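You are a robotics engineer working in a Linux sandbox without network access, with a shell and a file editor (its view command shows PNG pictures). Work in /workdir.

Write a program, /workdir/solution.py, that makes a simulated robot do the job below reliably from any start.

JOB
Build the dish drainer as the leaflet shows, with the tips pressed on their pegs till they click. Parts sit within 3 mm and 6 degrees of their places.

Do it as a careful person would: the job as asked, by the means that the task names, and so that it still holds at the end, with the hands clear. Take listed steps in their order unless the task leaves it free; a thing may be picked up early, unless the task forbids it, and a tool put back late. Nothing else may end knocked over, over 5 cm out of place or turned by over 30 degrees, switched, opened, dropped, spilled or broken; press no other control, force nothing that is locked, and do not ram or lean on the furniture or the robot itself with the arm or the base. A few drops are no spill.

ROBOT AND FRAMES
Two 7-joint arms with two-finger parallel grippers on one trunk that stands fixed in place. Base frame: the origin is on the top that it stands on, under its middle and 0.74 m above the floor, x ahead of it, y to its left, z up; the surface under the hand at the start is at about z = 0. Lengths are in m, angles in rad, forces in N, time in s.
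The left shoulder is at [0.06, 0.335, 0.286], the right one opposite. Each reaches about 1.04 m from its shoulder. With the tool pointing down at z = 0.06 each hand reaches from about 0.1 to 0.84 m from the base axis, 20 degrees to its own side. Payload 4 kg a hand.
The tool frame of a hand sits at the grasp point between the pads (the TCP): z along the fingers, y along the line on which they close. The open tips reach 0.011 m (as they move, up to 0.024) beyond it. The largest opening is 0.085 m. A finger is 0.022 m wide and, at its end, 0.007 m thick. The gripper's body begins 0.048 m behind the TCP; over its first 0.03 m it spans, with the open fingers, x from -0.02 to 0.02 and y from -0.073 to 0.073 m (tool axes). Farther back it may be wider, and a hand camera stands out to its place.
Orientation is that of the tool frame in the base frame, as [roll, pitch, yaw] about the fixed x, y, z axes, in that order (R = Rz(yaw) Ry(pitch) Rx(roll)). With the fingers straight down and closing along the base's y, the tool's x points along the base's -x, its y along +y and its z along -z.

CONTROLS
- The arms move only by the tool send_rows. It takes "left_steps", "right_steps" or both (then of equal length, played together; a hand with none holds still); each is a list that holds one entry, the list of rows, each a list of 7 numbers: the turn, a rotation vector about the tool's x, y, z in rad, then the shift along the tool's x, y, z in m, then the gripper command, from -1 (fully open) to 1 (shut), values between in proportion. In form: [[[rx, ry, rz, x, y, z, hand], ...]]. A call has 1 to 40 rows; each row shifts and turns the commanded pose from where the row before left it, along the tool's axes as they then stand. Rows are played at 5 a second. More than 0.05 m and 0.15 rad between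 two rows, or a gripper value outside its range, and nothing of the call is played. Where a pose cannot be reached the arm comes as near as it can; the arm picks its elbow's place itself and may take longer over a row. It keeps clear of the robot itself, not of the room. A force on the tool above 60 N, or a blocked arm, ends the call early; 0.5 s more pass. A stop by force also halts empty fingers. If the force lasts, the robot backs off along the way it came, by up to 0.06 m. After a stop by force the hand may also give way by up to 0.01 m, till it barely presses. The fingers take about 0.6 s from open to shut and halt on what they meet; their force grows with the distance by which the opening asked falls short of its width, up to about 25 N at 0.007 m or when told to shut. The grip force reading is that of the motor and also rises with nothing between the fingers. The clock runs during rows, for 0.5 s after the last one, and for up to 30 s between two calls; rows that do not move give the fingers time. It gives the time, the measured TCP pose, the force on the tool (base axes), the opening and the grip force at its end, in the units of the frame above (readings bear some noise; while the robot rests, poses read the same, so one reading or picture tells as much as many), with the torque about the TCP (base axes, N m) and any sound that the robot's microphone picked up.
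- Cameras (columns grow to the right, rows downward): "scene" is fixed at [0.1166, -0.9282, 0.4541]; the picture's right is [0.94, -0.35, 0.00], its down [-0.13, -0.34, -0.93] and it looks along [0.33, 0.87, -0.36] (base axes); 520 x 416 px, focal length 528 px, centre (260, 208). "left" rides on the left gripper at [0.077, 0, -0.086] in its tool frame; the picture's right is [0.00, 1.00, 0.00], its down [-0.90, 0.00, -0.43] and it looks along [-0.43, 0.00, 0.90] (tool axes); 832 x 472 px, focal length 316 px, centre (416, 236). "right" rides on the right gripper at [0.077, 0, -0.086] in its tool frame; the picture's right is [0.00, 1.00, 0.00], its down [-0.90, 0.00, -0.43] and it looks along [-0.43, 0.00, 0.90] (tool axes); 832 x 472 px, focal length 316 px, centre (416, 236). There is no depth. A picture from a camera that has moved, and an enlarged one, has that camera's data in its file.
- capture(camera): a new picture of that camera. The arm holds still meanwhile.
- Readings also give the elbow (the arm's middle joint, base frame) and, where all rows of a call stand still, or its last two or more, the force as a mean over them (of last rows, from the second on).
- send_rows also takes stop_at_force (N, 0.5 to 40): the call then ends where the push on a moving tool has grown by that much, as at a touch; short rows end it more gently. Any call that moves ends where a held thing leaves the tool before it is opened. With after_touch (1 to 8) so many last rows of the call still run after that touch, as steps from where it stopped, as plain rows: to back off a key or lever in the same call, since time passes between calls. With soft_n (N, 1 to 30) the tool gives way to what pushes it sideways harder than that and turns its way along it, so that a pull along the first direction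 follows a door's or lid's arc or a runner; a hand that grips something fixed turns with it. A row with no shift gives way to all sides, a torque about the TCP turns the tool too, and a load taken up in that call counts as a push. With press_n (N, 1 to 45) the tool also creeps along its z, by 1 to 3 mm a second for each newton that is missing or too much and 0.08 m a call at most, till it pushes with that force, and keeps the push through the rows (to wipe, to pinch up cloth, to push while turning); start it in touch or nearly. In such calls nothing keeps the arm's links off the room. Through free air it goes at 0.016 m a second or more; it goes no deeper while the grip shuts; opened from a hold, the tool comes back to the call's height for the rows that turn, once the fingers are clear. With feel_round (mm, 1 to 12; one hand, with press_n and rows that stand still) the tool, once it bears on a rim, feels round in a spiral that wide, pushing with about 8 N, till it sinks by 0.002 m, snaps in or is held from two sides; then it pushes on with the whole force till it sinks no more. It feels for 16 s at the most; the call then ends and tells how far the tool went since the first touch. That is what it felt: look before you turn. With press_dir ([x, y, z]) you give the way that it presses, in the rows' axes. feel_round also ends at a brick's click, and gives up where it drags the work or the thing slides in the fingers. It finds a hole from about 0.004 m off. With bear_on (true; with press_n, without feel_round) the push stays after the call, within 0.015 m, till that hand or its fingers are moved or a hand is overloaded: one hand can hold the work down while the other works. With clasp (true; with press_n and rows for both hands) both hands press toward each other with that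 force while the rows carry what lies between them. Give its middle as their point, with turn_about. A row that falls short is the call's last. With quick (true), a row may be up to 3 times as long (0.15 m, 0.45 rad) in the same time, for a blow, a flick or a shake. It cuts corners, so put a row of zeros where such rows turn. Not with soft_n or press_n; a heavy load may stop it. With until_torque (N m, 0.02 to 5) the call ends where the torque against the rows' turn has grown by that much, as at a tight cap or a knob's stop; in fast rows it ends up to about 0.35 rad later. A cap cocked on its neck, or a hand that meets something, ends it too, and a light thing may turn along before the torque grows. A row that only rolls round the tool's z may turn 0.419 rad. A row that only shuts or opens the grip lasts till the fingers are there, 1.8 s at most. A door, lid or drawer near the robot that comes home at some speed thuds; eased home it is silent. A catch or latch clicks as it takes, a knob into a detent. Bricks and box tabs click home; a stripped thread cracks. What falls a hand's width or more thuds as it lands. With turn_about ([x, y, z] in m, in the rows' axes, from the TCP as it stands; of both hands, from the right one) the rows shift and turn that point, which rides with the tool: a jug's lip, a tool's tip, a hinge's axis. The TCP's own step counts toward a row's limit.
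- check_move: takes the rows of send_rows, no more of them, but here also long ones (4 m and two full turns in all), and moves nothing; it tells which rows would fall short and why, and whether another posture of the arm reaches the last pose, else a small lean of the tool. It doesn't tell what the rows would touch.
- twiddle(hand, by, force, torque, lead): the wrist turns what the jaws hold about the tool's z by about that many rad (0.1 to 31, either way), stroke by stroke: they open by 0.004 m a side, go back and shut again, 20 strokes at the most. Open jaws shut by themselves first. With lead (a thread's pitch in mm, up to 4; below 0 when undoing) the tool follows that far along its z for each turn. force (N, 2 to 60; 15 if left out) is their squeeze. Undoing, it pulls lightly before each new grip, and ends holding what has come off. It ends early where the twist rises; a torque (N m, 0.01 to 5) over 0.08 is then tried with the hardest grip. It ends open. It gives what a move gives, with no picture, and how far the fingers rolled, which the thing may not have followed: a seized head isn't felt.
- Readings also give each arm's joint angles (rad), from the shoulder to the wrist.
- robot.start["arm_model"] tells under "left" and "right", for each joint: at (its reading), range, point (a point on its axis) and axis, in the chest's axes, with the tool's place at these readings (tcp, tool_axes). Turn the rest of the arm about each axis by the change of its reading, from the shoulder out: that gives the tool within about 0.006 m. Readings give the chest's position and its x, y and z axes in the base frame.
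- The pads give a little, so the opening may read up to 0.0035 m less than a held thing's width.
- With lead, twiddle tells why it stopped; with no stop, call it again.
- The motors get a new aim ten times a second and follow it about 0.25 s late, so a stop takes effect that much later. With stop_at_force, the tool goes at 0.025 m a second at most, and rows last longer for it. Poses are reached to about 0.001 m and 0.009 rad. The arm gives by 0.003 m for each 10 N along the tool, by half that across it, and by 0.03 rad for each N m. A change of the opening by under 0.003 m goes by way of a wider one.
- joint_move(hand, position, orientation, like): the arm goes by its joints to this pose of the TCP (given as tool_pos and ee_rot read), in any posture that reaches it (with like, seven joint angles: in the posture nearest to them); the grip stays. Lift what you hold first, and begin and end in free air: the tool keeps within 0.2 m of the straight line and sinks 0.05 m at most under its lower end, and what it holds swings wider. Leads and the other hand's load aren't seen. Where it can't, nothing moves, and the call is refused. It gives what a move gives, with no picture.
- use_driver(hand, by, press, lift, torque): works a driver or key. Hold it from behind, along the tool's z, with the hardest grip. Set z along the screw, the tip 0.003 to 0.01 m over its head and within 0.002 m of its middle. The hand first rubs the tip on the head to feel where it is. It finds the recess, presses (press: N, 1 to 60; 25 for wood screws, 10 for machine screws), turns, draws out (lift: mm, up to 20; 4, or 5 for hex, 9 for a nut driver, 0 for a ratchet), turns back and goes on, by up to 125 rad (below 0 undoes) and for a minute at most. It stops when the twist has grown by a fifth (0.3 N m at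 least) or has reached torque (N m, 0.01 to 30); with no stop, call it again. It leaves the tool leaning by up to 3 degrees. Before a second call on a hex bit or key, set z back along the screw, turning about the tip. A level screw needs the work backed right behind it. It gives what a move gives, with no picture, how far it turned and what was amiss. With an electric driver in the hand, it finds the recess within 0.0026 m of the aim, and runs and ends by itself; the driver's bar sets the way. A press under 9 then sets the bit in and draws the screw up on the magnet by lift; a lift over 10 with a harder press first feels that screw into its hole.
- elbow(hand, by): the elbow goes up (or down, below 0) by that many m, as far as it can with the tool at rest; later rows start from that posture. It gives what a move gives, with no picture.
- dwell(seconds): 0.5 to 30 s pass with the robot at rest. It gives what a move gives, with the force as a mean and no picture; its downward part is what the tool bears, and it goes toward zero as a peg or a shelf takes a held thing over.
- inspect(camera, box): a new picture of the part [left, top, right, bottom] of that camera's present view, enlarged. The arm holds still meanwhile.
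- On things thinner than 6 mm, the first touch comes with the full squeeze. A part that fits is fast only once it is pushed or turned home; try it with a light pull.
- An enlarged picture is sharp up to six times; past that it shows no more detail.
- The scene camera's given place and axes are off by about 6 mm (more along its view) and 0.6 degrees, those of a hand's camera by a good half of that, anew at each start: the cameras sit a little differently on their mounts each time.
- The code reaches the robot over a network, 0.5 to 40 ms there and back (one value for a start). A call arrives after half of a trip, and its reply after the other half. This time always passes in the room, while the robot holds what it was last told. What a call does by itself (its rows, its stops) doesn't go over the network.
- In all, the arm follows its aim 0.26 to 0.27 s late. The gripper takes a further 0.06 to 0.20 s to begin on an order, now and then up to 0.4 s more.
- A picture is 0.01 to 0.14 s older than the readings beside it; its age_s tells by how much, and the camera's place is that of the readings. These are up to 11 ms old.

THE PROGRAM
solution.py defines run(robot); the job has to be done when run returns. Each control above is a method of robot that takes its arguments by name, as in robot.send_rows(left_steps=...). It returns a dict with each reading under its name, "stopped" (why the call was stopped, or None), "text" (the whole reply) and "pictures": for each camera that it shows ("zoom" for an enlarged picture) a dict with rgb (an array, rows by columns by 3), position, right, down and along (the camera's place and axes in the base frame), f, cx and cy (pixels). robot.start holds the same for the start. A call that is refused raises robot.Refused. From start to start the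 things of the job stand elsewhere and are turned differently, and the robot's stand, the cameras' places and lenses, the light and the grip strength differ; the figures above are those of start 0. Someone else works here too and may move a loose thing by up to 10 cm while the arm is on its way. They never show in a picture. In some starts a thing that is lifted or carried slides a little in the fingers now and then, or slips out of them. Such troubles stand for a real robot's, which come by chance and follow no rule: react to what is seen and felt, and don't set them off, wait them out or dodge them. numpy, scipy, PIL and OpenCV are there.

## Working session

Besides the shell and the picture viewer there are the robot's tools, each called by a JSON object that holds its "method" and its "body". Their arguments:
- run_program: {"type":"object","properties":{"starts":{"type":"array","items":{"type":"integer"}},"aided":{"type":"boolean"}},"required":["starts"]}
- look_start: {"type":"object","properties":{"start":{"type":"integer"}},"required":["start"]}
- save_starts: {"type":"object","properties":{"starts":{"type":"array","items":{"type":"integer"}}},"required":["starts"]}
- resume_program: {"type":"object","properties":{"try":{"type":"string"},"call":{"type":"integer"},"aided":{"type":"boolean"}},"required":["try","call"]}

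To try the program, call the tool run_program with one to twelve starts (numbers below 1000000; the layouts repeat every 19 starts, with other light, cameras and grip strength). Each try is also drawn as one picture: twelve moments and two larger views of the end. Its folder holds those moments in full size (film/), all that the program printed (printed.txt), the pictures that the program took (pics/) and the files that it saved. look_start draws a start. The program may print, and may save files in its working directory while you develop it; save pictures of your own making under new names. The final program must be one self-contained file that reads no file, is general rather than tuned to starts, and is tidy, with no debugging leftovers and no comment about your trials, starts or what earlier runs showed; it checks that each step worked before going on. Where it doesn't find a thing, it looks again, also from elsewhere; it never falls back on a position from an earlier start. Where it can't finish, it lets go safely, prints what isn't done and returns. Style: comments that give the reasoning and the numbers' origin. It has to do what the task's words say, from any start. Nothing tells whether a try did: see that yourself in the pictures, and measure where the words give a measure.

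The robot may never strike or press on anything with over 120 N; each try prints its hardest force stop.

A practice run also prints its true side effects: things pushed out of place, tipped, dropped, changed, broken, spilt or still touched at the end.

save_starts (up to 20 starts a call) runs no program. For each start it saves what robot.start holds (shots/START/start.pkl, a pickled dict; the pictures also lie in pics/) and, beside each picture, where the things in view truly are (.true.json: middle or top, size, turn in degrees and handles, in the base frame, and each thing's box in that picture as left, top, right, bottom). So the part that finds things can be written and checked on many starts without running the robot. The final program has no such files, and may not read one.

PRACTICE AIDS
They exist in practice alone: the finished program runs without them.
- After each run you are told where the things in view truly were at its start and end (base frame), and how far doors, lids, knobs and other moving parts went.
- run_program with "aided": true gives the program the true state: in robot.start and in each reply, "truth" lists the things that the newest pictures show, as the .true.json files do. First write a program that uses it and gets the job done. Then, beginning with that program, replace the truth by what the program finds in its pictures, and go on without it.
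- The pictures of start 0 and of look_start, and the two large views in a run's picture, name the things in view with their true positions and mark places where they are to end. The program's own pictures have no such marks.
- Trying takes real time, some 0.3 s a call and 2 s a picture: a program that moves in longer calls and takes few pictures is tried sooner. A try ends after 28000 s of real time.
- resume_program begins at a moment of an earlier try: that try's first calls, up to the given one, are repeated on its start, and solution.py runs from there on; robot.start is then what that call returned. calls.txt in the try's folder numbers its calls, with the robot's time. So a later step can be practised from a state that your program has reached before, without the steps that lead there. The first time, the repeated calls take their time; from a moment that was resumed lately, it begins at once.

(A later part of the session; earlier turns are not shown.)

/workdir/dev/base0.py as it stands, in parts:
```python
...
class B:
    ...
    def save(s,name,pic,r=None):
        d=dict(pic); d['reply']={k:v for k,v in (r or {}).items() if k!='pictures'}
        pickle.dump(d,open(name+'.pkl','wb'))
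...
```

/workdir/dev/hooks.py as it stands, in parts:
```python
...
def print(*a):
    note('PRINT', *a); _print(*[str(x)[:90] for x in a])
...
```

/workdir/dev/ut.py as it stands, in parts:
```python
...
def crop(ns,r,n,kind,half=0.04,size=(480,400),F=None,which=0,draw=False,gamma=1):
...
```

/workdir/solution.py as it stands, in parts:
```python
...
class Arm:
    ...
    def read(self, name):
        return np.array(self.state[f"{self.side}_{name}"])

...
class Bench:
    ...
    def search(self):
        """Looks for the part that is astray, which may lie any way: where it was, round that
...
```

{"method": "run_program", "body": {"starts": [198,199,200,201,202,203,204,205,206,207,208,209], "aided": false}}

```text
start 198: the program ran to its end; ended at 813 s after 547 calls; force stops 0; side effects: none; picture: runs/033_start198/film.png
truly, at the start (base frame, m): drainer rail middle [0.212, -0.088, 0.011], turned -96.0 degrees; tall plate hoop middle [0.395, 0.289, 0.064], turned -114.0 degrees; tall plate hoop middle [0.356, 0.305, 0.064], turned -114.0 degrees; tall plate hoop middle [0.433, 0.272, 0.064], turned -114.0 degrees; low plate hoop middle [0.317, 0.323, 0.046], turned -114.0 degrees; low plate hoop middle [0.278, 0.34, 0.046], turned -114.0 degrees; glass peg middle [0.273, -0.247, 0.058], turned 89.0 degrees; glass peg middle [0.318, -0.248, 0.058], turned 89.0 degrees; glass peg middle [0.363, -0.248, 0.058], turned 89.0 degrees; cutlery cup middle [0.255, -0.513, 0.04], turned 38.0 degrees; cup divider middle [0.409, -0.249, 0.054], turned -91.0 degrees; cup divider middle [0.453, -0.249, 0.054], turned -91.0 degrees; peg tip middle [0.146, -0.251, 0.01], turned -111.0 degrees; peg tip middle [0.459, -0.323, 0.01], turned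 142.0 degrees; peg tip middle [0.255, -0.337, 0.01], turned 115.0 degrees; peg holder middle [0.361, -0.248, 0.015], turned -91.0 degrees
truly, at the end (base frame, m): drainer rail middle [0.416, 0.039, 0.019], turned 90.0 degrees; drainer rail middle [0.316, 0.038, 0.019], turned -90.0 degrees; tall plate hoop middle [0.365, 0.074, 0.064], turned 1.0 degrees; tall plate hoop middle [0.365, 0.11, 0.064], turned 1.0 degrees; tall plate hoop middle [0.365, 0.038, 0.064], turned 1.0 degrees; low plate hoop middle [0.366, -0.034, 0.046], turned 1.0 degrees; low plate hoop middle [0.366, 0.002, 0.046], turned 1.0 degrees; glass peg middle [0.303, -0.096, 0.058], turned -165.0 degrees; glass peg middle [0.365, -0.096, 0.058], turned 120.0 degrees; glass peg middle [0.427, -0.096, 0.058], turned 105.0 degrees; cutlery cup middle [0.365, -0.154, 0.048], turned 90.0 degrees; cup divider middle [0.386, -0.153, 0.058], turned -90.0 degrees; cup divider middle [0.344, -0.153, 0.058], turned -90.0 degrees; peg tip middle [0.303, -0.096, 0.105], turned -7.0 degrees; peg tip middle [0.427, -0.096, 0.105], turned -143.0 degrees; peg tip middle [0.365, -0.096, 0.105], turned -96.0 degrees
rail 1: it slipped out of the fingers
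The drainer is built.

start 199: the program ran to its end; ended at 874 s after 579 calls; force stops 0; side effects: none; picture: runs/033_start199/film.png
truly, at the start (base frame, m): drainer rail middle [0.184, -0.03, 0.011], turned 179.0 degrees; drainer rail middle [0.136, -0.192, 0.011], turned 28.0 degrees; tall plate hoop middle [0.442, 0.152, 0.064], turned -97.0 degrees; tall plate hoop middle [0.401, 0.157, 0.064], turned -97.0 degrees; tall plate hoop middle [0.484, 0.147, 0.064], turned -97.0 degrees; low plate hoop middle [0.357, 0.162, 0.046], turned -97.0 degrees; low plate hoop middle [0.316, 0.167, 0.046], turned -97.0 degrees; glass peg middle [0.34, -0.407, 0.058], turned 91.0 degrees; glass peg middle [0.385, -0.407, 0.058], turned 91.0 degrees; glass peg middle [0.43, -0.406, 0.058], turned 91.0 degrees; cutlery cup middle [0.436, -0.531, 0.04], turned 18.0 degrees; cup divider middle [0.476, -0.405, 0.054], turned -89.0 degrees; cup divider middle [0.52, -0.404, 0.054], turned -89.0 degrees; peg tip middle [0.288, -0.578, 0.01], turned 119.0 degrees; peg tip middle [0.683, -0.408, 0.01], turned -61.0 degrees; peg tip middle [0.324, -0.628, 0.01], turned -162.0 degrees
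truly, at the end (base frame, m): drainer rail middle [0.464, -0.111, 0.019], turned 90.0 degrees; drainer rail middle [0.365, -0.113, 0.019], turned 90.0 degrees; tall plate hoop middle [0.415, -0.076, 0.064], turned -178.0 degrees; tall plate hoop middle [0.414, -0.112, 0.064], turned -179.0 degrees; tall plate hoop middle [0.415, -0.04, 0.064], turned 1.0 degrees; low plate hoop middle [0.414, -0.184, 0.046], turned -178.0 degrees; low plate hoop middle [0.415, -0.148, 0.046], turned -179.0 degrees; glass peg middle [0.353, -0.246, 0.058], turned 120.0 degrees; glass peg middle [0.477, -0.246, 0.058], turned 120.0 degrees; glass peg middle [0.415, -0.246, 0.058], turned 120.0 degrees; cutlery cup middle [0.416, -0.304, 0.048], turned 90.0 degrees; cup divider middle [0.438, -0.304, 0.058], turned -90.0 degrees; cup divider middle [0.395, -0.304, 0.058], turned -90.0 degrees; peg tip middle [0.414, -0.246, 0.105], turned 165.0 degrees; peg tip middle [0.353, -0.246, 0.105], turned 180.0 degrees; peg tip middle [0.477, -0.246, 0.105], turned -103.0 degrees
tip 1: it is not where it was
The drainer is built.

start 200: the program ran to its end; ended at 748 s after 496 calls; force stops 0; side effects: none; picture: runs/033_start200/film.png
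truly, at the start (base frame, m): drainer rail middle [0.184, -0.098, 0.011], turned 132.0 degrees; drainer rail middle [0.149, -0.311, 0.011], turned -84.0 degrees; tall plate hoop middle [0.431, 0.225, 0.064], turned -75.0 degrees; tall plate hoop middle [0.391, 0.215, 0.064], turned -75.0 degrees; tall plate hoop middle [0.472, 0.236, 0.064], turned -75.0 degrees; low plate hoop middle [0.349, 0.204, 0.046], turned -75.0 degrees; low plate hoop middle [0.308, 0.193, 0.046], turned -75.0 degrees; glass peg middle [0.327, -0.291, 0.058], turned 90.0 degrees; glass peg middle [0.372, -0.291, 0.058], turned 90.0 degrees; glass peg middle [0.417, -0.291, 0.058], turned 90.0 degrees; cutlery cup middle [0.616, -0.434, 0.04], turned 104.0 degrees; cup divider middle [0.462, -0.291, 0.054], turned -90.0 degrees; cup divider middle [0.506, -0.291, 0.054], turned -90.0 degrees; peg tip middle [0.477, -0.5, 0.01], turned 12.0 degrees; peg tip middle [0.451, -0.398, 0.01], turned -52.0 degrees; peg tip middle [0.398, -0.387, 0.01], turned -111.0 degrees
truly, at the end (base frame, m): drainer rail middle [0.465, -0.011, 0.019], turned 90.0 degrees; drainer rail middle [0.365, -0.012, 0.019], turned 90.0 degrees; tall plate hoop middle [0.415, 0.06, 0.064], turned 1.0 degrees; tall plate hoop middle [0.414, 0.024, 0.064], turned 1.0 degrees; tall plate hoop middle [0.415, -0.012, 0.064], turned 1.0 degrees; low plate hoop middle [0.415, -0.084, 0.046], turned -178.0 degrees; low plate hoop middle [0.415, -0.048, 0.046], turned 1.0 degrees; glass peg middle [0.353, -0.146, 0.058], turned 105.0 degrees; glass peg middle [0.415, -0.146, 0.058], turned 105.0 degrees; glass peg middle [0.477, -0.146, 0.058], turned 119.0 degrees; cutlery cup middle [0.416, -0.204, 0.048], turned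 90.0 degrees; cup divider middle [0.438, -0.203, 0.058], turned -90.0 degrees; cup divider middle [0.395, -0.203, 0.058], turned -90.0 degrees; peg tip middle [0.415, -0.146, 0.105], turned 57.0 degrees; peg tip middle [0.353, -0.146, 0.105], turned -21.0 degrees; peg tip middle [0.477, -0.146, 0.105], turned -66.0 degrees
The drainer is built.

start 201: the program ran to its end; ended at 752 s after 499 calls; force stops 0; side effects: none; picture: runs/033_start201/film.png
truly, at the start (base frame, m): drainer rail middle [0.15, 0.099, 0.011], turned 30.0 degrees; drainer rail middle [0.143, -0.33, 0.011], turned 84.0 degrees; tall plate hoop middle [0.456, 0.228, 0.064], turned -89.0 degrees; tall plate hoop middle [0.414, 0.227, 0.064], turned -89.0 degrees; tall plate hoop middle [0.498, 0.228, 0.064], turned -89.0 degrees; low plate hoop middle [0.37, 0.227, 0.046], turned -89.0 degrees; low plate hoop middle [0.328, 0.226, 0.046], turned -89.0 degrees; glass peg middle [0.301, -0.34, 0.058], turned 103.0 degrees; glass peg middle [0.345, -0.33, 0.058], turned 103.0 degrees; glass peg middle [0.389, -0.32, 0.058], turned 103.0 degrees; cutlery cup middle [0.352, -0.544, 0.04], turned -118.0 degrees; cup divider middle [0.433, -0.31, 0.054], turned -77.0 degrees; cup divider middle [0.476, -0.3, 0.054], turned -77.0 degrees; peg tip middle [0.218, -0.124, 0.01], turned -7.0 degrees; peg tip middle [0.408, -0.439, 0.01], turned 179.0 degrees; peg tip middle [0.22, -0.35, 0.01], turned -120.0 degrees
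truly, at the end (base frame, m): drainer rail middle [0.466, -0.011, 0.019], turned 90.0 degrees; drainer rail middle [0.366, -0.012, 0.019], turned -90.0 degrees; tall plate hoop middle [0.415, -0.012, 0.064], turned 1.0 degrees; tall plate hoop middle [0.416, 0.024, 0.064], turned 1.0 degrees; tall plate hoop middle [0.416, 0.06, 0.064], turned 1.0 degrees; low plate hoop middle [0.416, -0.084, 0.046], turned -179.0 degrees; low plate hoop middle [0.415, -0.048, 0.046], turned 1.0 degrees; glass peg middle [0.353, -0.146, 0.058], turned -148.0 degrees; glass peg middle [0.415, -0.146, 0.058], turned 135.0 degrees; glass peg middle [0.477, -0.146, 0.058], turned 135.0 degrees; cutlery cup middle [0.416, -0.205, 0.048], turned -89.0 degrees; cup divider middle [0.437, -0.204, 0.058], turned -89.0 degrees; cup divider middle [0.395, -0.204, 0.058], turned -89.0 degrees; peg tip middle [0.415, -0.146, 0.105], turned -24.0 degrees; peg tip middle [0.477, -0.146, 0.105], turned -151.0 degrees; peg tip middle [0.353, -0.146, 0.105], turned 15.0 degrees
The drainer is built.

start 202: the program ran to its end; ended at 829 s after 577 calls; force stops 0; side effects: none; picture: runs/033_start202/film.png
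truly, at the start (base frame, m): drainer rail middle [0.186, 0.128, 0.011], turned 38.0 degrees; drainer rail middle [0.267, -0.125, 0.011], turned -91.0 degrees; tall plate hoop middle [0.554, 0.342, 0.064], turned -105.0 degrees; tall plate hoop middle [0.513, 0.352, 0.064], turned -105.0 degrees; tall plate hoop middle [0.594, 0.331, 0.064], turned -105.0 degrees; low plate hoop middle [0.471, 0.364, 0.046], turned -105.0 degrees; low plate hoop middle [0.43, 0.375, 0.046], turned -105.0 degrees; glass peg middle [0.342, -0.214, 0.058], turned 86.0 degrees; glass peg middle [0.387, -0.217, 0.058], turned 86.0 degrees; glass peg middle [0.432, -0.22, 0.058], turned 86.0 degrees; cutlery cup middle [0.309, -0.372, 0.04], turned 145.0 degrees; cup divider middle [0.477, -0.223, 0.054], turned -94.0 degrees; cup divider middle [0.521, -0.226, 0.054], turned -94.0 degrees; peg tip middle [0.499, -0.392, 0.01], turned -163.0 degrees; peg holder middle [0.43, -0.22, 0.015], turned -94.0 degrees; hoop holder middle [0.511, 0.353, 0.015], turned -105.0 degrees
truly, at the end (base frame, m): drainer rail middle [0.366, 0.088, 0.019], turned 90.0 degrees; drainer rail middle [0.466, 0.089, 0.019], turned 90.0 degrees; tall plate hoop middle [0.415, 0.16, 0.064], turned 1.0 degrees; tall plate hoop middle [0.415, 0.124, 0.064], turned 1.0 degrees; tall plate hoop middle [0.416, 0.088, 0.064], turned 1.0 degrees; low plate hoop middle [0.416, 0.016, 0.046], turned 1.0 degrees; low plate hoop middle [0.416, 0.052, 0.046], turned 1.0 degrees; glass peg middle [0.353, -0.046, 0.058], turned 106.0 degrees; glass peg middle [0.415, -0.046, 0.058], turned 105.0 degrees; glass peg middle [0.477, -0.046, 0.058], turned 105.0 degrees; cutlery cup middle [0.416, -0.105, 0.048], turned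 90.0 degrees; cup divider middle [0.437, -0.104, 0.058], turned -89.0 degrees; cup divider middle [0.395, -0.105, 0.058], turned -90.0 degrees; peg tip middle [0.415, -0.046, 0.105], turned -91.0 degrees; peg tip middle [0.477, -0.046, 0.105], turned 4.0 degrees; peg tip middle [0.353, -0.046, 0.105], turned -118.0 degrees
rail 1: it slipped out of the fingers
The drainer is built.

start 203: the program ran to its end; ended at 891 s after 592 calls; force stops 0; side effects: none; picture: runs/033_start203/film.png
truly, at the start (base frame, m): drainer rail middle [0.264, -0.072, 0.011], turned 93.0 degrees; drainer rail middle [0.185, -0.234, 0.011], turned -87.0 degrees; tall plate hoop middle [0.427, 0.129, 0.064], turned -98.0 degrees; tall plate hoop middle [0.386, 0.135, 0.064], turned -98.0 degrees; tall plate hoop middle [0.469, 0.123, 0.064], turned -98.0 degrees; low plate hoop middle [0.343, 0.141, 0.046], turned -98.0 degrees; low plate hoop middle [0.301, 0.147, 0.046], turned -98.0 degrees; glass peg middle [0.356, -0.428, 0.058], turned 94.0 degrees; glass peg middle [0.401, -0.424, 0.058], turned 94.0 degrees; glass peg middle [0.446, -0.421, 0.058], turned 94.0 degrees; cutlery cup middle [0.435, -0.559, 0.04], turned -134.0 degrees; cup divider middle [0.491, -0.418, 0.054], turned -86.0 degrees; cup divider middle [0.535, -0.415, 0.054], turned -86.0 degrees; peg tip middle [0.246, -0.595, 0.01], turned 73.0 degrees; peg tip middle [0.212, -0.487, 0.01], turned 2.0 degrees; peg tip middle [0.253, -0.206, 0.01], turned 88.0 degrees
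truly, at the end (base frame, m): drainer rail middle [0.464, -0.111, 0.019], turned 90.0 degrees; drainer rail middle [0.364, -0.112, 0.019], turned 90.0 degrees; tall plate hoop middle [0.415, -0.076, 0.064], turned -179.0 degrees; tall plate hoop middle [0.414, -0.04, 0.064], turned 2.0 degrees; tall plate hoop middle [0.414, -0.112, 0.064], turned -179.0 degrees; low plate hoop middle [0.414, -0.184, 0.046], turned -179.0 degrees; low plate hoop middle [0.414, -0.148, 0.046], turned -179.0 degrees; glass peg middle [0.354, -0.246, 0.058], turned 120.0 degrees; glass peg middle [0.415, -0.246, 0.058], turned 121.0 degrees; glass peg middle [0.477, -0.246, 0.058], turned 119.0 degrees; cutlery cup middle [0.416, -0.304, 0.048], turned -90.0 degrees; cup divider middle [0.437, -0.303, 0.058], turned -90.0 degrees; cup divider middle [0.396, -0.303, 0.058], turned -90.0 degrees; peg tip middle [0.477, -0.246, 0.105], turned 147.0 degrees; peg tip middle [0.354, -0.246, 0.105], turned 164.0 degrees; peg tip middle [0.415, -0.246, 0.105], turned 163.0 degrees
rail 2: it is not where it was
divider 2: it slipped out of the fingers
The drainer is built.

start 204: the program ran to its end; ended at 712 s after 502 calls; force stops 0; side effects: none; picture: runs/033_start204/film.png
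truly, at the start (base frame, m): drainer rail middle [0.224, 0.1, 0.011], turned 111.0 degrees; drainer rail middle [0.183, -0.193, 0.011], turned -115.0 degrees; tall plate hoop middle [0.397, 0.323, 0.064], turned -81.0 degrees; tall plate hoop middle [0.355, 0.317, 0.064], turned -81.0 degrees; tall plate hoop middle [0.438, 0.33, 0.064], turned -81.0 degrees; low plate hoop middle [0.312, 0.31, 0.046], turned -81.0 degrees; low plate hoop middle [0.271, 0.304, 0.046], turned -81.0 degrees; glass peg middle [0.357, -0.199, 0.058], turned 86.0 degrees; glass peg middle [0.401, -0.202, 0.058], turned 86.0 degrees; glass peg middle [0.446, -0.206, 0.058], turned 86.0 degrees; cutlery cup middle [0.602, -0.317, 0.04], turned 87.0 degrees; cup divider middle [0.491, -0.209, 0.054], turned -94.0 degrees; cup divider middle [0.535, -0.213, 0.054], turned -94.0 degrees; peg tip middle [0.366, -0.342, 0.01], turned 73.0 degrees; peg tip middle [0.444, -0.353, 0.01], turned -137.0 degrees; peg tip middle [0.459, -0.303, 0.01], turned -41.0 degrees
truly, at the end (base frame, m): drainer rail middle [0.465, 0.089, 0.019], turned 90.0 degrees; drainer rail middle [0.365, 0.088, 0.019], turned -90.0 degrees; tall plate hoop middle [0.415, 0.124, 0.064], turned 1.0 degrees; tall plate hoop middle [0.415, 0.16, 0.064], turned 1.0 degrees; tall plate hoop middle [0.416, 0.088, 0.064], turned 1.0 degrees; low plate hoop middle [0.416, 0.016, 0.046], turned 1.0 degrees; low plate hoop middle [0.416, 0.052, 0.046], turned -179.0 degrees; glass peg middle [0.477, -0.046, 0.058], turned 90.0 degrees; glass peg middle [0.415, -0.046, 0.058], turned 106.0 degrees; glass peg middle [0.353, -0.046, 0.058], turned 106.0 degrees; cutlery cup middle [0.416, -0.104, 0.048], turned 90.0 degrees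; cup divider middle [0.437, -0.103, 0.058], turned -90.0 degrees; cup divider middle [0.395, -0.103, 0.058], turned -90.0 degrees; peg tip middle [0.353, -0.046, 0.105], turned 119.0 degrees; peg tip middle [0.477, -0.046, 0.105], turned -93.0 degrees; peg tip middle [0.415, -0.046, 0.105], turned -27.0 degrees
The drainer is built.

start 205: the program ran to its end; ended at 716 s after 480 calls; force stops 0; side effects: none; picture: runs/033_start205/film.png
truly, at the start (base frame, m): drainer rail middle [0.227, 0.292, 0.011], turned 98.0 degrees; drainer rail middle [0.207, -0.06, 0.011], turned -42.0 degrees; tall plate hoop middle [0.482, 0.348, 0.064], turned -94.0 degrees; tall plate hoop middle [0.44, 0.351, 0.064], turned -94.0 degrees; tall plate hoop middle [0.524, 0.345, 0.064], turned -94.0 degrees; low plate hoop middle [0.397, 0.354, 0.046], turned -94.0 degrees; low plate hoop middle [0.355, 0.356, 0.046], turned -94.0 degrees; glass peg middle [0.317, -0.202, 0.058], turned 79.0 degrees; glass peg middle [0.361, -0.21, 0.058], turned 79.0 degrees; glass peg middle [0.405, -0.219, 0.058], turned 79.0 degrees; cutlery cup middle [0.542, -0.387, 0.04], turned 42.0 degrees; cup divider middle [0.45, -0.227, 0.054], turned -101.0 degrees; cup divider middle [0.493, -0.235, 0.054], turned -101.0 degrees; peg tip middle [0.299, -0.32, 0.01], turned 5.0 degrees; peg tip middle [0.38, -0.343, 0.01], turned -122.0 degrees; peg tip middle [0.261, -0.377, 0.01], turned -28.0 degrees
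truly, at the end (base frame, m): drainer rail middle [0.365, 0.087, 0.019], turned 90.0 degrees; drainer rail middle [0.465, 0.089, 0.019], turned -90.0 degrees; tall plate hoop middle [0.414, 0.124, 0.064], turned 1.0 degrees; tall plate hoop middle [0.414, 0.16, 0.064], turned 1.0 degrees; tall plate hoop middle [0.414, 0.088, 0.064], turned 1.0 degrees; low plate hoop middle [0.415, 0.016, 0.046], turned 1.0 degrees; low plate hoop middle [0.414, 0.052, 0.046], turned 1.0 degrees; glass peg middle [0.353, -0.046, 0.058], turned 90.0 degrees; glass peg middle [0.415, -0.046, 0.058], turned 105.0 degrees; glass peg middle [0.477, -0.046, 0.058], turned 90.0 degrees; cutlery cup middle [0.416, -0.104, 0.048], turned 90.0 degrees; cup divider middle [0.437, -0.104, 0.058], turned -90.0 degrees; cup divider middle [0.394, -0.103, 0.058], turned -90.0 degrees; peg tip middle [0.415, -0.046, 0.105], turned 126.0 degrees; peg tip middle [0.477, -0.046, 0.105], turned -76.0 degrees; peg tip middle [0.353, -0.046, 0.105], turned 137.0 degrees
The drainer is built.

start 206: the program ran to its end; ended at 755 s after 517 calls; force stops 0; side effects: none; picture: runs/033_start206/film.png
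truly, at the start (base frame, m): drainer rail middle [0.196, 0.13, 0.011], turned -41.0 degrees; drainer rail middle [0.122, -0.152, 0.011], turned 44.0 degrees; tall plate hoop middle [0.442, 0.407, 0.064], turned -84.0 degrees; tall plate hoop middle [0.4, 0.403, 0.064], turned -84.0 degrees; tall plate hoop middle [0.484, 0.412, 0.064], turned -84.0 degrees; low plate hoop middle [0.357, 0.399, 0.046], turned -84.0 degrees; low plate hoop middle [0.315, 0.394, 0.046], turned -84.0 degrees; glass peg middle [0.367, -0.104, 0.058], turned 88.0 degrees; glass peg middle [0.412, -0.106, 0.058], turned 88.0 degrees; glass peg middle [0.457, -0.108, 0.058], turned 88.0 degrees; cutlery cup middle [0.393, -0.264, 0.04], turned 170.0 degrees; cup divider middle [0.502, -0.11, 0.054], turned -92.0 degrees; cup divider middle [0.546, -0.112, 0.054], turned -92.0 degrees; peg tip middle [0.16, 0.005, 0.01], turned -177.0 degrees; peg tip middle [0.313, -0.082, 0.01], turned -42.0 degrees; peg tip middle [0.291, -0.27, 0.01], turned -41.0 degrees
truly, at the end (base frame, m): drainer rail middle [0.365, 0.188, 0.019], turned -90.0 degrees; drainer rail middle [0.464, 0.189, 0.019], turned 90.0 degrees; tall plate hoop middle [0.415, 0.224, 0.064], turned 1.0 degrees; tall plate hoop middle [0.414, 0.188, 0.064], turned 1.0 degrees; tall plate hoop middle [0.415, 0.26, 0.064], turned 2.0 degrees; low plate hoop middle [0.415, 0.116, 0.046], turned 1.0 degrees; low plate hoop middle [0.415, 0.152, 0.046], turned 1.0 degrees; glass peg middle [0.415, 0.054, 0.058], turned 90.0 degrees; glass peg middle [0.353, 0.054, 0.058], turned 120.0 degrees; glass peg middle [0.477, 0.054, 0.058], turned 106.0 degrees; cutlery cup middle [0.415, -0.004, 0.048], turned 90.0 degrees; cup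 divider middle [0.436, -0.003, 0.058], turned -90.0 degrees; cup divider middle [0.394, -0.003, 0.058], turned -90.0 degrees; peg tip middle [0.477, 0.054, 0.105], turned -145.0 degrees; peg tip middle [0.415, 0.054, 0.105], turned -27.0 degrees; peg tip middle [0.353, 0.054, 0.105], turned 49.0 degrees
rail 2: it slipped out of the fingers
The drainer is built.

start 207: the program ran to its end; ended at 708 s after 484 calls; force stops 0; side effects: none; picture: runs/033_start207/film.png
truly, at the start (base frame, m): drainer rail middle [0.15, 0.073, 0.011], turned 53.0 degrees; drainer rail middle [0.191, -0.207, 0.011], turned -125.0 degrees; tall plate hoop middle [0.459, 0.281, 0.064], turned -117.0 degrees; tall plate hoop middle [0.422, 0.301, 0.064], turned -117.0 degrees; tall plate hoop middle [0.496, 0.262, 0.064], turned -117.0 degrees; low plate hoop middle [0.383, 0.321, 0.046], turned -117.0 degrees; low plate hoop middle [0.346, 0.34, 0.046], turned -117.0 degrees; glass peg middle [0.312, -0.256, 0.058], turned 91.0 degrees; glass peg middle [0.357, -0.256, 0.058], turned 91.0 degrees; glass peg middle [0.402, -0.255, 0.058], turned 91.0 degrees; cutlery cup middle [0.531, -0.364, 0.04], turned 69.0 degrees; cup divider middle [0.447, -0.255, 0.054], turned -89.0 degrees; cup divider middle [0.491, -0.254, 0.054], turned -89.0 degrees; peg tip middle [0.365, -0.319, 0.01], turned 81.0 degrees; peg tip middle [0.353, -0.386, 0.01], turned 124.0 degrees; peg tip middle [0.47, -0.447, 0.01], turned 165.0 degrees
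truly, at the end (base frame, m): drainer rail middle [0.464, 0.039, 0.019], turned 90.0 degrees; drainer rail middle [0.364, 0.038, 0.019], turned -90.0 degrees; tall plate hoop middle [0.414, 0.038, 0.064], turned 1.0 degrees; tall plate hoop middle [0.414, 0.11, 0.064], turned 1.0 degrees; tall plate hoop middle [0.414, 0.074, 0.064], turned 2.0 degrees; low plate hoop middle [0.415, -0.034, 0.046], turned 1.0 degrees; low plate hoop middle [0.414, 0.002, 0.046], turned 1.0 degrees; glass peg middle [0.353, -0.095, 0.058], turned 119.0 degrees; glass peg middle [0.415, -0.096, 0.058], turned 105.0 degrees; glass peg middle [0.477, -0.096, 0.058], turned 106.0 degrees; cutlery cup middle [0.416, -0.155, 0.048], turned 90.0 degrees; cup divider middle [0.437, -0.154, 0.058], turned -90.0 degrees; cup divider middle [0.395, -0.155, 0.058], turned -90.0 degrees; peg tip middle [0.415, -0.096, 0.105], turned 122.0 degrees; peg tip middle [0.353, -0.096, 0.105], turned 169.0 degrees; peg tip middle [0.477, -0.096, 0.105], turned -174.0 degrees
The drainer is built.

start 208: the program ran to its end; ended at 785 s after 535 calls; force stops 0; side effects: none; picture: runs/033_start208/film.png
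truly, at the start (base frame, m): drainer rail middle [0.18, 0.127, 0.011], turned -33.0 degrees; drainer rail middle [0.156, -0.087, 0.011], turned 161.0 degrees; tall plate hoop middle [0.392, 0.299, 0.064], turned -88.0 degrees; tall plate hoop middle [0.35, 0.297, 0.064], turned -88.0 degrees; tall plate hoop middle [0.434, 0.3, 0.064], turned -88.0 degrees; low plate hoop middle [0.307, 0.296, 0.046], turned -88.0 degrees; low plate hoop middle [0.265, 0.294, 0.046], turned -88.0 degrees; glass peg middle [0.29, -0.265, 0.058], turned 73.0 degrees; glass peg middle [0.333, -0.279, 0.058], turned 73.0 degrees; glass peg middle [0.376, -0.292, 0.058], turned 73.0 degrees; cutlery cup middle [0.484, -0.454, 0.04], turned 132.0 degrees; cup divider middle [0.42, -0.305, 0.054], turned -107.0 degrees; cup divider middle [0.462, -0.317, 0.054], turned -107.0 degrees; peg tip middle [0.269, -0.418, 0.01], turned 115.0 degrees; peg tip middle [0.601, -0.283, 0.01], turned -62.0 degrees; peg tip middle [0.162, -0.226, 0.01], turned 114.0 degrees
truly, at the end (base frame, m): drainer rail middle [0.365, 0.037, 0.019], turned -90.0 degrees; drainer rail middle [0.465, 0.039, 0.019], turned -90.0 degrees; tall plate hoop middle [0.415, 0.038, 0.064], turned 1.0 degrees; tall plate hoop middle [0.414, 0.11, 0.064], turned 1.0 degrees; tall plate hoop middle [0.415, 0.074, 0.064], turned 1.0 degrees; low plate hoop middle [0.415, -0.034, 0.046], turned 1.0 degrees; low plate hoop middle [0.415, 0.002, 0.046], turned -180.0 degrees; glass peg middle [0.353, -0.096, 0.058], turned 164.0 degrees; glass peg middle [0.415, -0.096, 0.058], turned 89.0 degrees; glass peg middle [0.477, -0.096, 0.058], turned 89.0 degrees; cutlery cup middle [0.415, -0.154, 0.048], turned 90.0 degrees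; cup divider middle [0.436, -0.153, 0.058], turned -90.0 degrees; cup divider middle [0.394, -0.154, 0.058], turned -90.0 degrees; peg tip middle [0.477, -0.096, 0.105], turned -96.0 degrees; peg tip middle [0.415, -0.096, 0.105], turned 147.0 degrees; peg tip middle [0.353, -0.096, 0.105], turned -143.0 degrees
The drainer is built.

start 209: the program ran to its end; ended at 767 s after 526 calls; force stops 0; side effects: none; picture: runs/033_start209/film.png
truly, at the start (base frame, m): drainer rail middle [0.187, 0.247, 0.011], turned 71.0 degrees; drainer rail middle [0.166, -0.017, 0.011], turned -125.0 degrees; tall plate hoop middle [0.43, 0.369, 0.064], turned -83.0 degrees; tall plate hoop middle [0.389, 0.364, 0.064], turned -83.0 degrees; tall plate hoop middle [0.472, 0.374, 0.064], turned -83.0 degrees; low plate hoop middle [0.346, 0.358, 0.046], turned -83.0 degrees; low plate hoop middle [0.304, 0.353, 0.046], turned -83.0 degrees; glass peg middle [0.32, -0.233, 0.058], turned 93.0 degrees; glass peg middle [0.364, -0.231, 0.058], turned 93.0 degrees; glass peg middle [0.409, -0.229, 0.058], turned 93.0 degrees; cutlery cup middle [0.508, -0.365, 0.04], turned -109.0 degrees; cup divider middle [0.455, -0.227, 0.054], turned -87.0 degrees; cup divider middle [0.499, -0.224, 0.054], turned -87.0 degrees; peg tip middle [0.17, -0.348, 0.01], turned 57.0 degrees; peg tip middle [0.224, -0.186, 0.01], turned 172.0 degrees; peg tip middle [0.362, -0.365, 0.01], turned 87.0 degrees
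truly, at the end (base frame, m): drainer rail middle [0.365, 0.087, 0.019], turned 90.0 degrees; drainer rail middle [0.465, 0.088, 0.019], turned -90.0 degrees; tall plate hoop middle [0.415, 0.124, 0.064], turned 1.0 degrees; tall plate hoop middle [0.416, 0.16, 0.064], turned 1.0 degrees; tall plate hoop middle [0.414, 0.088, 0.064], turned 1.0 degrees; low plate hoop middle [0.414, 0.016, 0.046], turned 1.0 degrees; low plate hoop middle [0.415, 0.052, 0.046], turned 1.0 degrees; glass peg middle [0.353, -0.046, 0.058], turned 119.0 degrees; glass peg middle [0.415, -0.046, 0.058], turned 123.0 degrees; glass peg middle [0.476, -0.046, 0.058], turned 105.0 degrees; cutlery cup middle [0.415, -0.105, 0.048], turned -90.0 degrees; cup divider middle [0.437, -0.105, 0.058], turned -90.0 degrees; cup divider middle [0.394, -0.104, 0.058], turned -90.0 degrees; peg tip middle [0.353, -0.046, 0.105], turned -139.0 degrees; peg tip middle [0.415, -0.046, 0.105], turned -87.0 degrees; peg tip middle [0.476, -0.046, 0.105], turned 132.0 degrees
The drainer is built.
```

```bash
cd /workdir; cmp solution.py tmp/final_033.py && echo same; for s in $(seq 198 209); do echo "== $s: $(tr '\n' '|' < runs/033_start$s/printed.txt | cut -c1-200)"; done; ls runs/033_start198; for s in $(seq 198 209); do echo "$s clicks: $(grep -ci click runs/033_start$s/calls.txt) thuds: $(grep -ci thud runs/033_start$s/calls.txt)"; done; head -5 runs/033_start198/calls.txt | cut -c1-300
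```

```text
same
== 198: rail 1: it slipped out of the fingers|The drainer is built.|
== 199: tip 1: it is not where it was|The drainer is built.|
== 200: The drainer is built.|
== 201: The drainer is built.|
== 202: rail 1: it slipped out of the fingers|The drainer is built.|
== 203: rail 2: it is not where it was|divider 2: it slipped out of the fingers|The drainer is built.|
== 204: The drainer is built.|
== 205: The drainer is built.|
== 206: rail 2: it slipped out of the fingers|The drainer is built.|
== 207: The drainer is built.|
== 208: The drainer is built.|
== 209: The drainer is built.|
calls.txt
film
film.png
pics
printed.txt
solution.py
198 clicks: 0 thuds: 0
199 clicks: 0 thuds: 0
200 clicks: 0 thuds: 0
201 clicks: 0 thuds: 0
202 clicks: 0 thuds: 0
203 clicks: 0 thuds: 0
204 clicks: 0 thuds: 0
205 clicks: 0 thuds: 0
206 clicks: 0 thuds: 0
207 clicks: 0 thuds: 0
208 clicks: 0 thuds: 0
209 clicks: 0 thuds: 0
1 1.2 s send_rows
2 2.5 s send_rows
3 7.4 s joint_move
4 10.2 s joint_move
5 11.2 s send_rows
```

View /workdir/runs/033_start203/film.png

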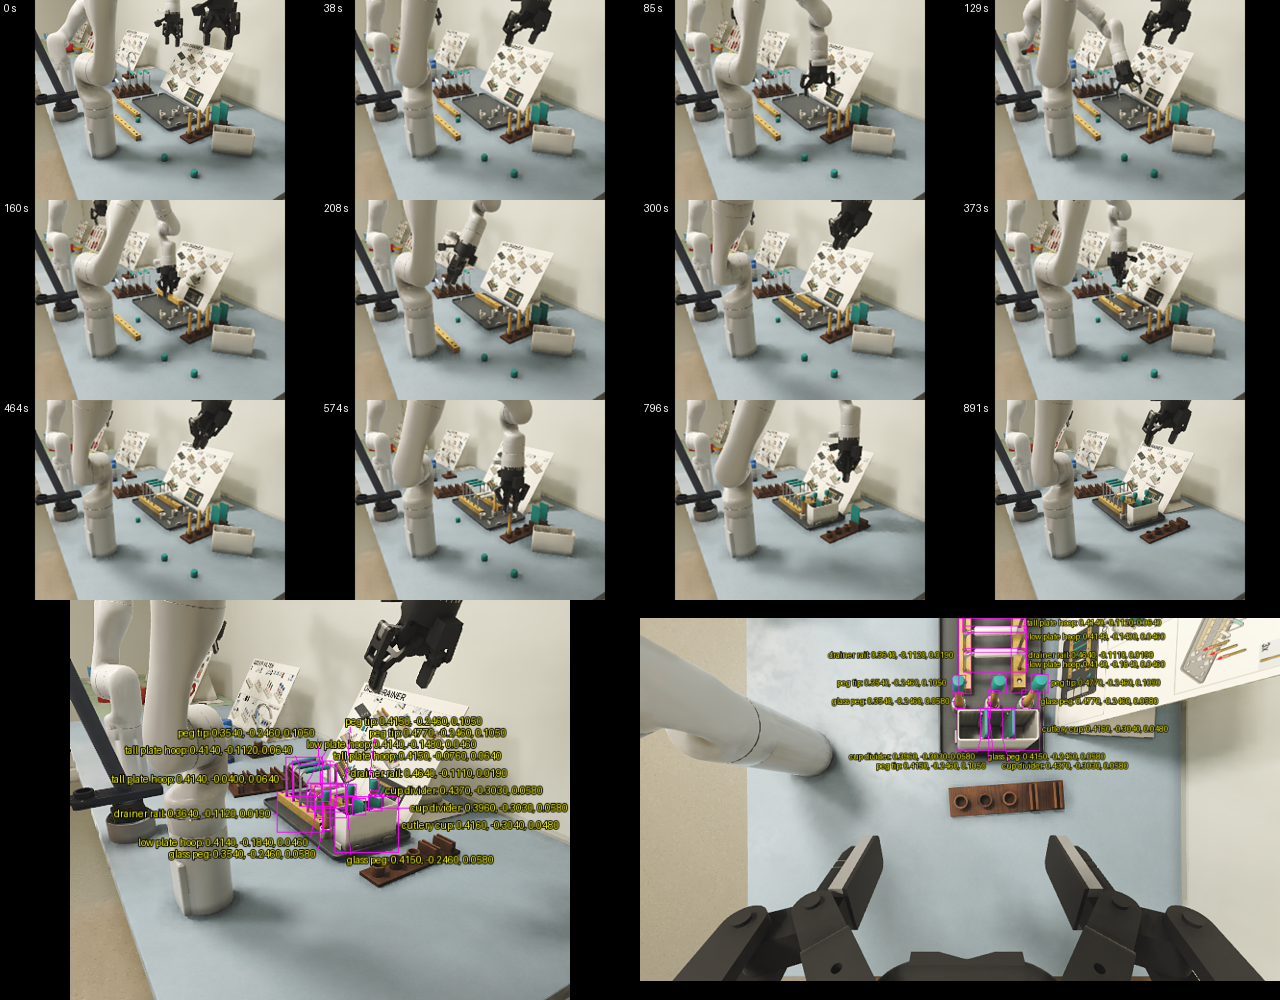

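```bash
cd /workdir; grep -n -i "click" solution.py; echo; sed -n '/def press/,/^    def /p' solution.py | head -60; echo; grep -n -i -E "start [0-9]|trial|earlier run|truth|open\(|imwrite|pickle|debug|TODO" solution.py; python - <<'E'
import ast,re,glob
src=open('solution.py').read(); t=ast.parse(src)
names=set()
for n in ast.walk(t):
    if isinstance(n,(ast.FunctionDef,ast.ClassDef)): names.add(n.name)
for n in t.body:
    if isinstance(n,ast.Assign):
        for g in n.targets:
            names|={x.id for x in ast.walk(g) if isinstance(x,ast.Name)}
    if isinstance(n,(ast.Import,ast.ImportFrom)): names|={(a.asname or a.name) for a in n.names}
print('unused:',[x for x in names if len(re.findall(r'\b'+re.escape(x)+r'\b',src))<2 and not x.startswith('__')])
from PIL import Image, ImageDraw
sheet=Image.new('RGB',(4*400,3*320))
for i,s in enumerate(range(198,210)):
    fs=sorted(glob.glob(f'runs/033_start{s}/film/*'))
    if i==0: print(fs)
    im=Image.open(f'runs/033_start{s}/film.png').convert('RGB')
    last=[f for f in fs if re.search(r'\d',f.split('/')[-1])][-1]
    im=Image.open(last).convert('RGB'); w,h=im.size
    im=im.crop((int(w*.2),int(h*.2),int(w*.85),int(h*.85))).resize((400,320),Image.LANCZOS)
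    ImageDraw.Draw(im).text((4,4),str(s),fill=(255,0,0))
    sheet.paste(im,(i%4*400,i//4*320))
sheet.save('tmp/ends_033.png')
E
```

```text
7:a force stop, and looked at again once it is let go. A tip is pressed till its click is heard.
1659:        self.clicked = False
2254:            seat.clicked = "snap" in arm.heard
2351:            if seat.clicked:
2367:        seat.done = miss < TOLERANCE and (seat.clicked or seat.kind != "tip")
2444:        and set right. The tips are known to be on by their clicks. Tells whether all was well."""
2451:                  if seat.part and not seat.clicked and seat not in bases}

    def press(self, force, rows, **options):
        """Bears down with `force` newtons for so many rows."""
        self.send([STILL + [self.grip_order]] * rows, press_n=force,
                  press_dir=(-self.pose[2, :3]).tolist(), **options)

    def twist(self, torque):

548:    trial = Thing(thing.kind, thing.pose, thing.shape)
553:        results = [measure(view, trial, cover, near) for view, cover in zip(views, covers)]
563:        trial.pose = frame @ change @ in_frame
565:    return trial.pose, (on_edge @ length) / length.sum(), length.sum()
unused: ['run']
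['runs/033_start198/film/00_0s.png', 'runs/033_start198/film/01_33s.png', 'runs/033_start198/film/02_64s.png', 'runs/033_start198/film/03_120s.png', 'runs/033_start198/film/04_155s.png', 'runs/033_start198/film/05_200s.png', 'runs/033_start198/film/06_254s.png', 'runs/033_start198/film/07_323s.png', 'runs/033_start198/film/08_400s.png', 'runs/033_start198/film/09_556s.png', 'runs/033_start198/film/10_688s.png', 'runs/033_start198/film/11_813s.png']
```

View /workdir/tmp/ends_033.png

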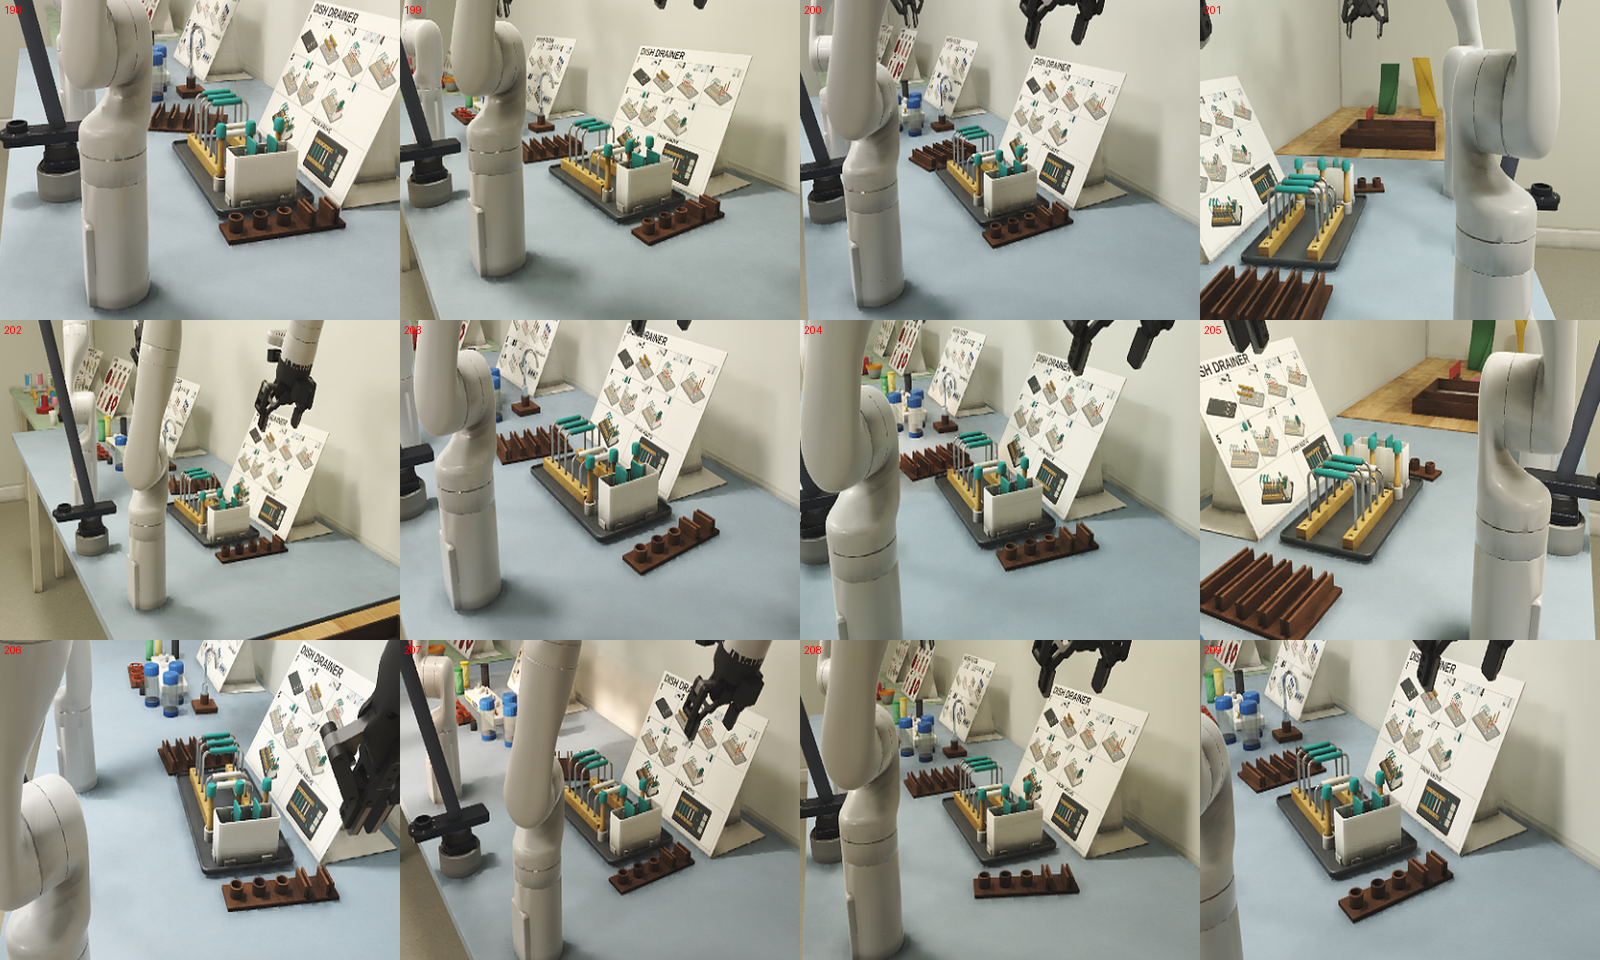

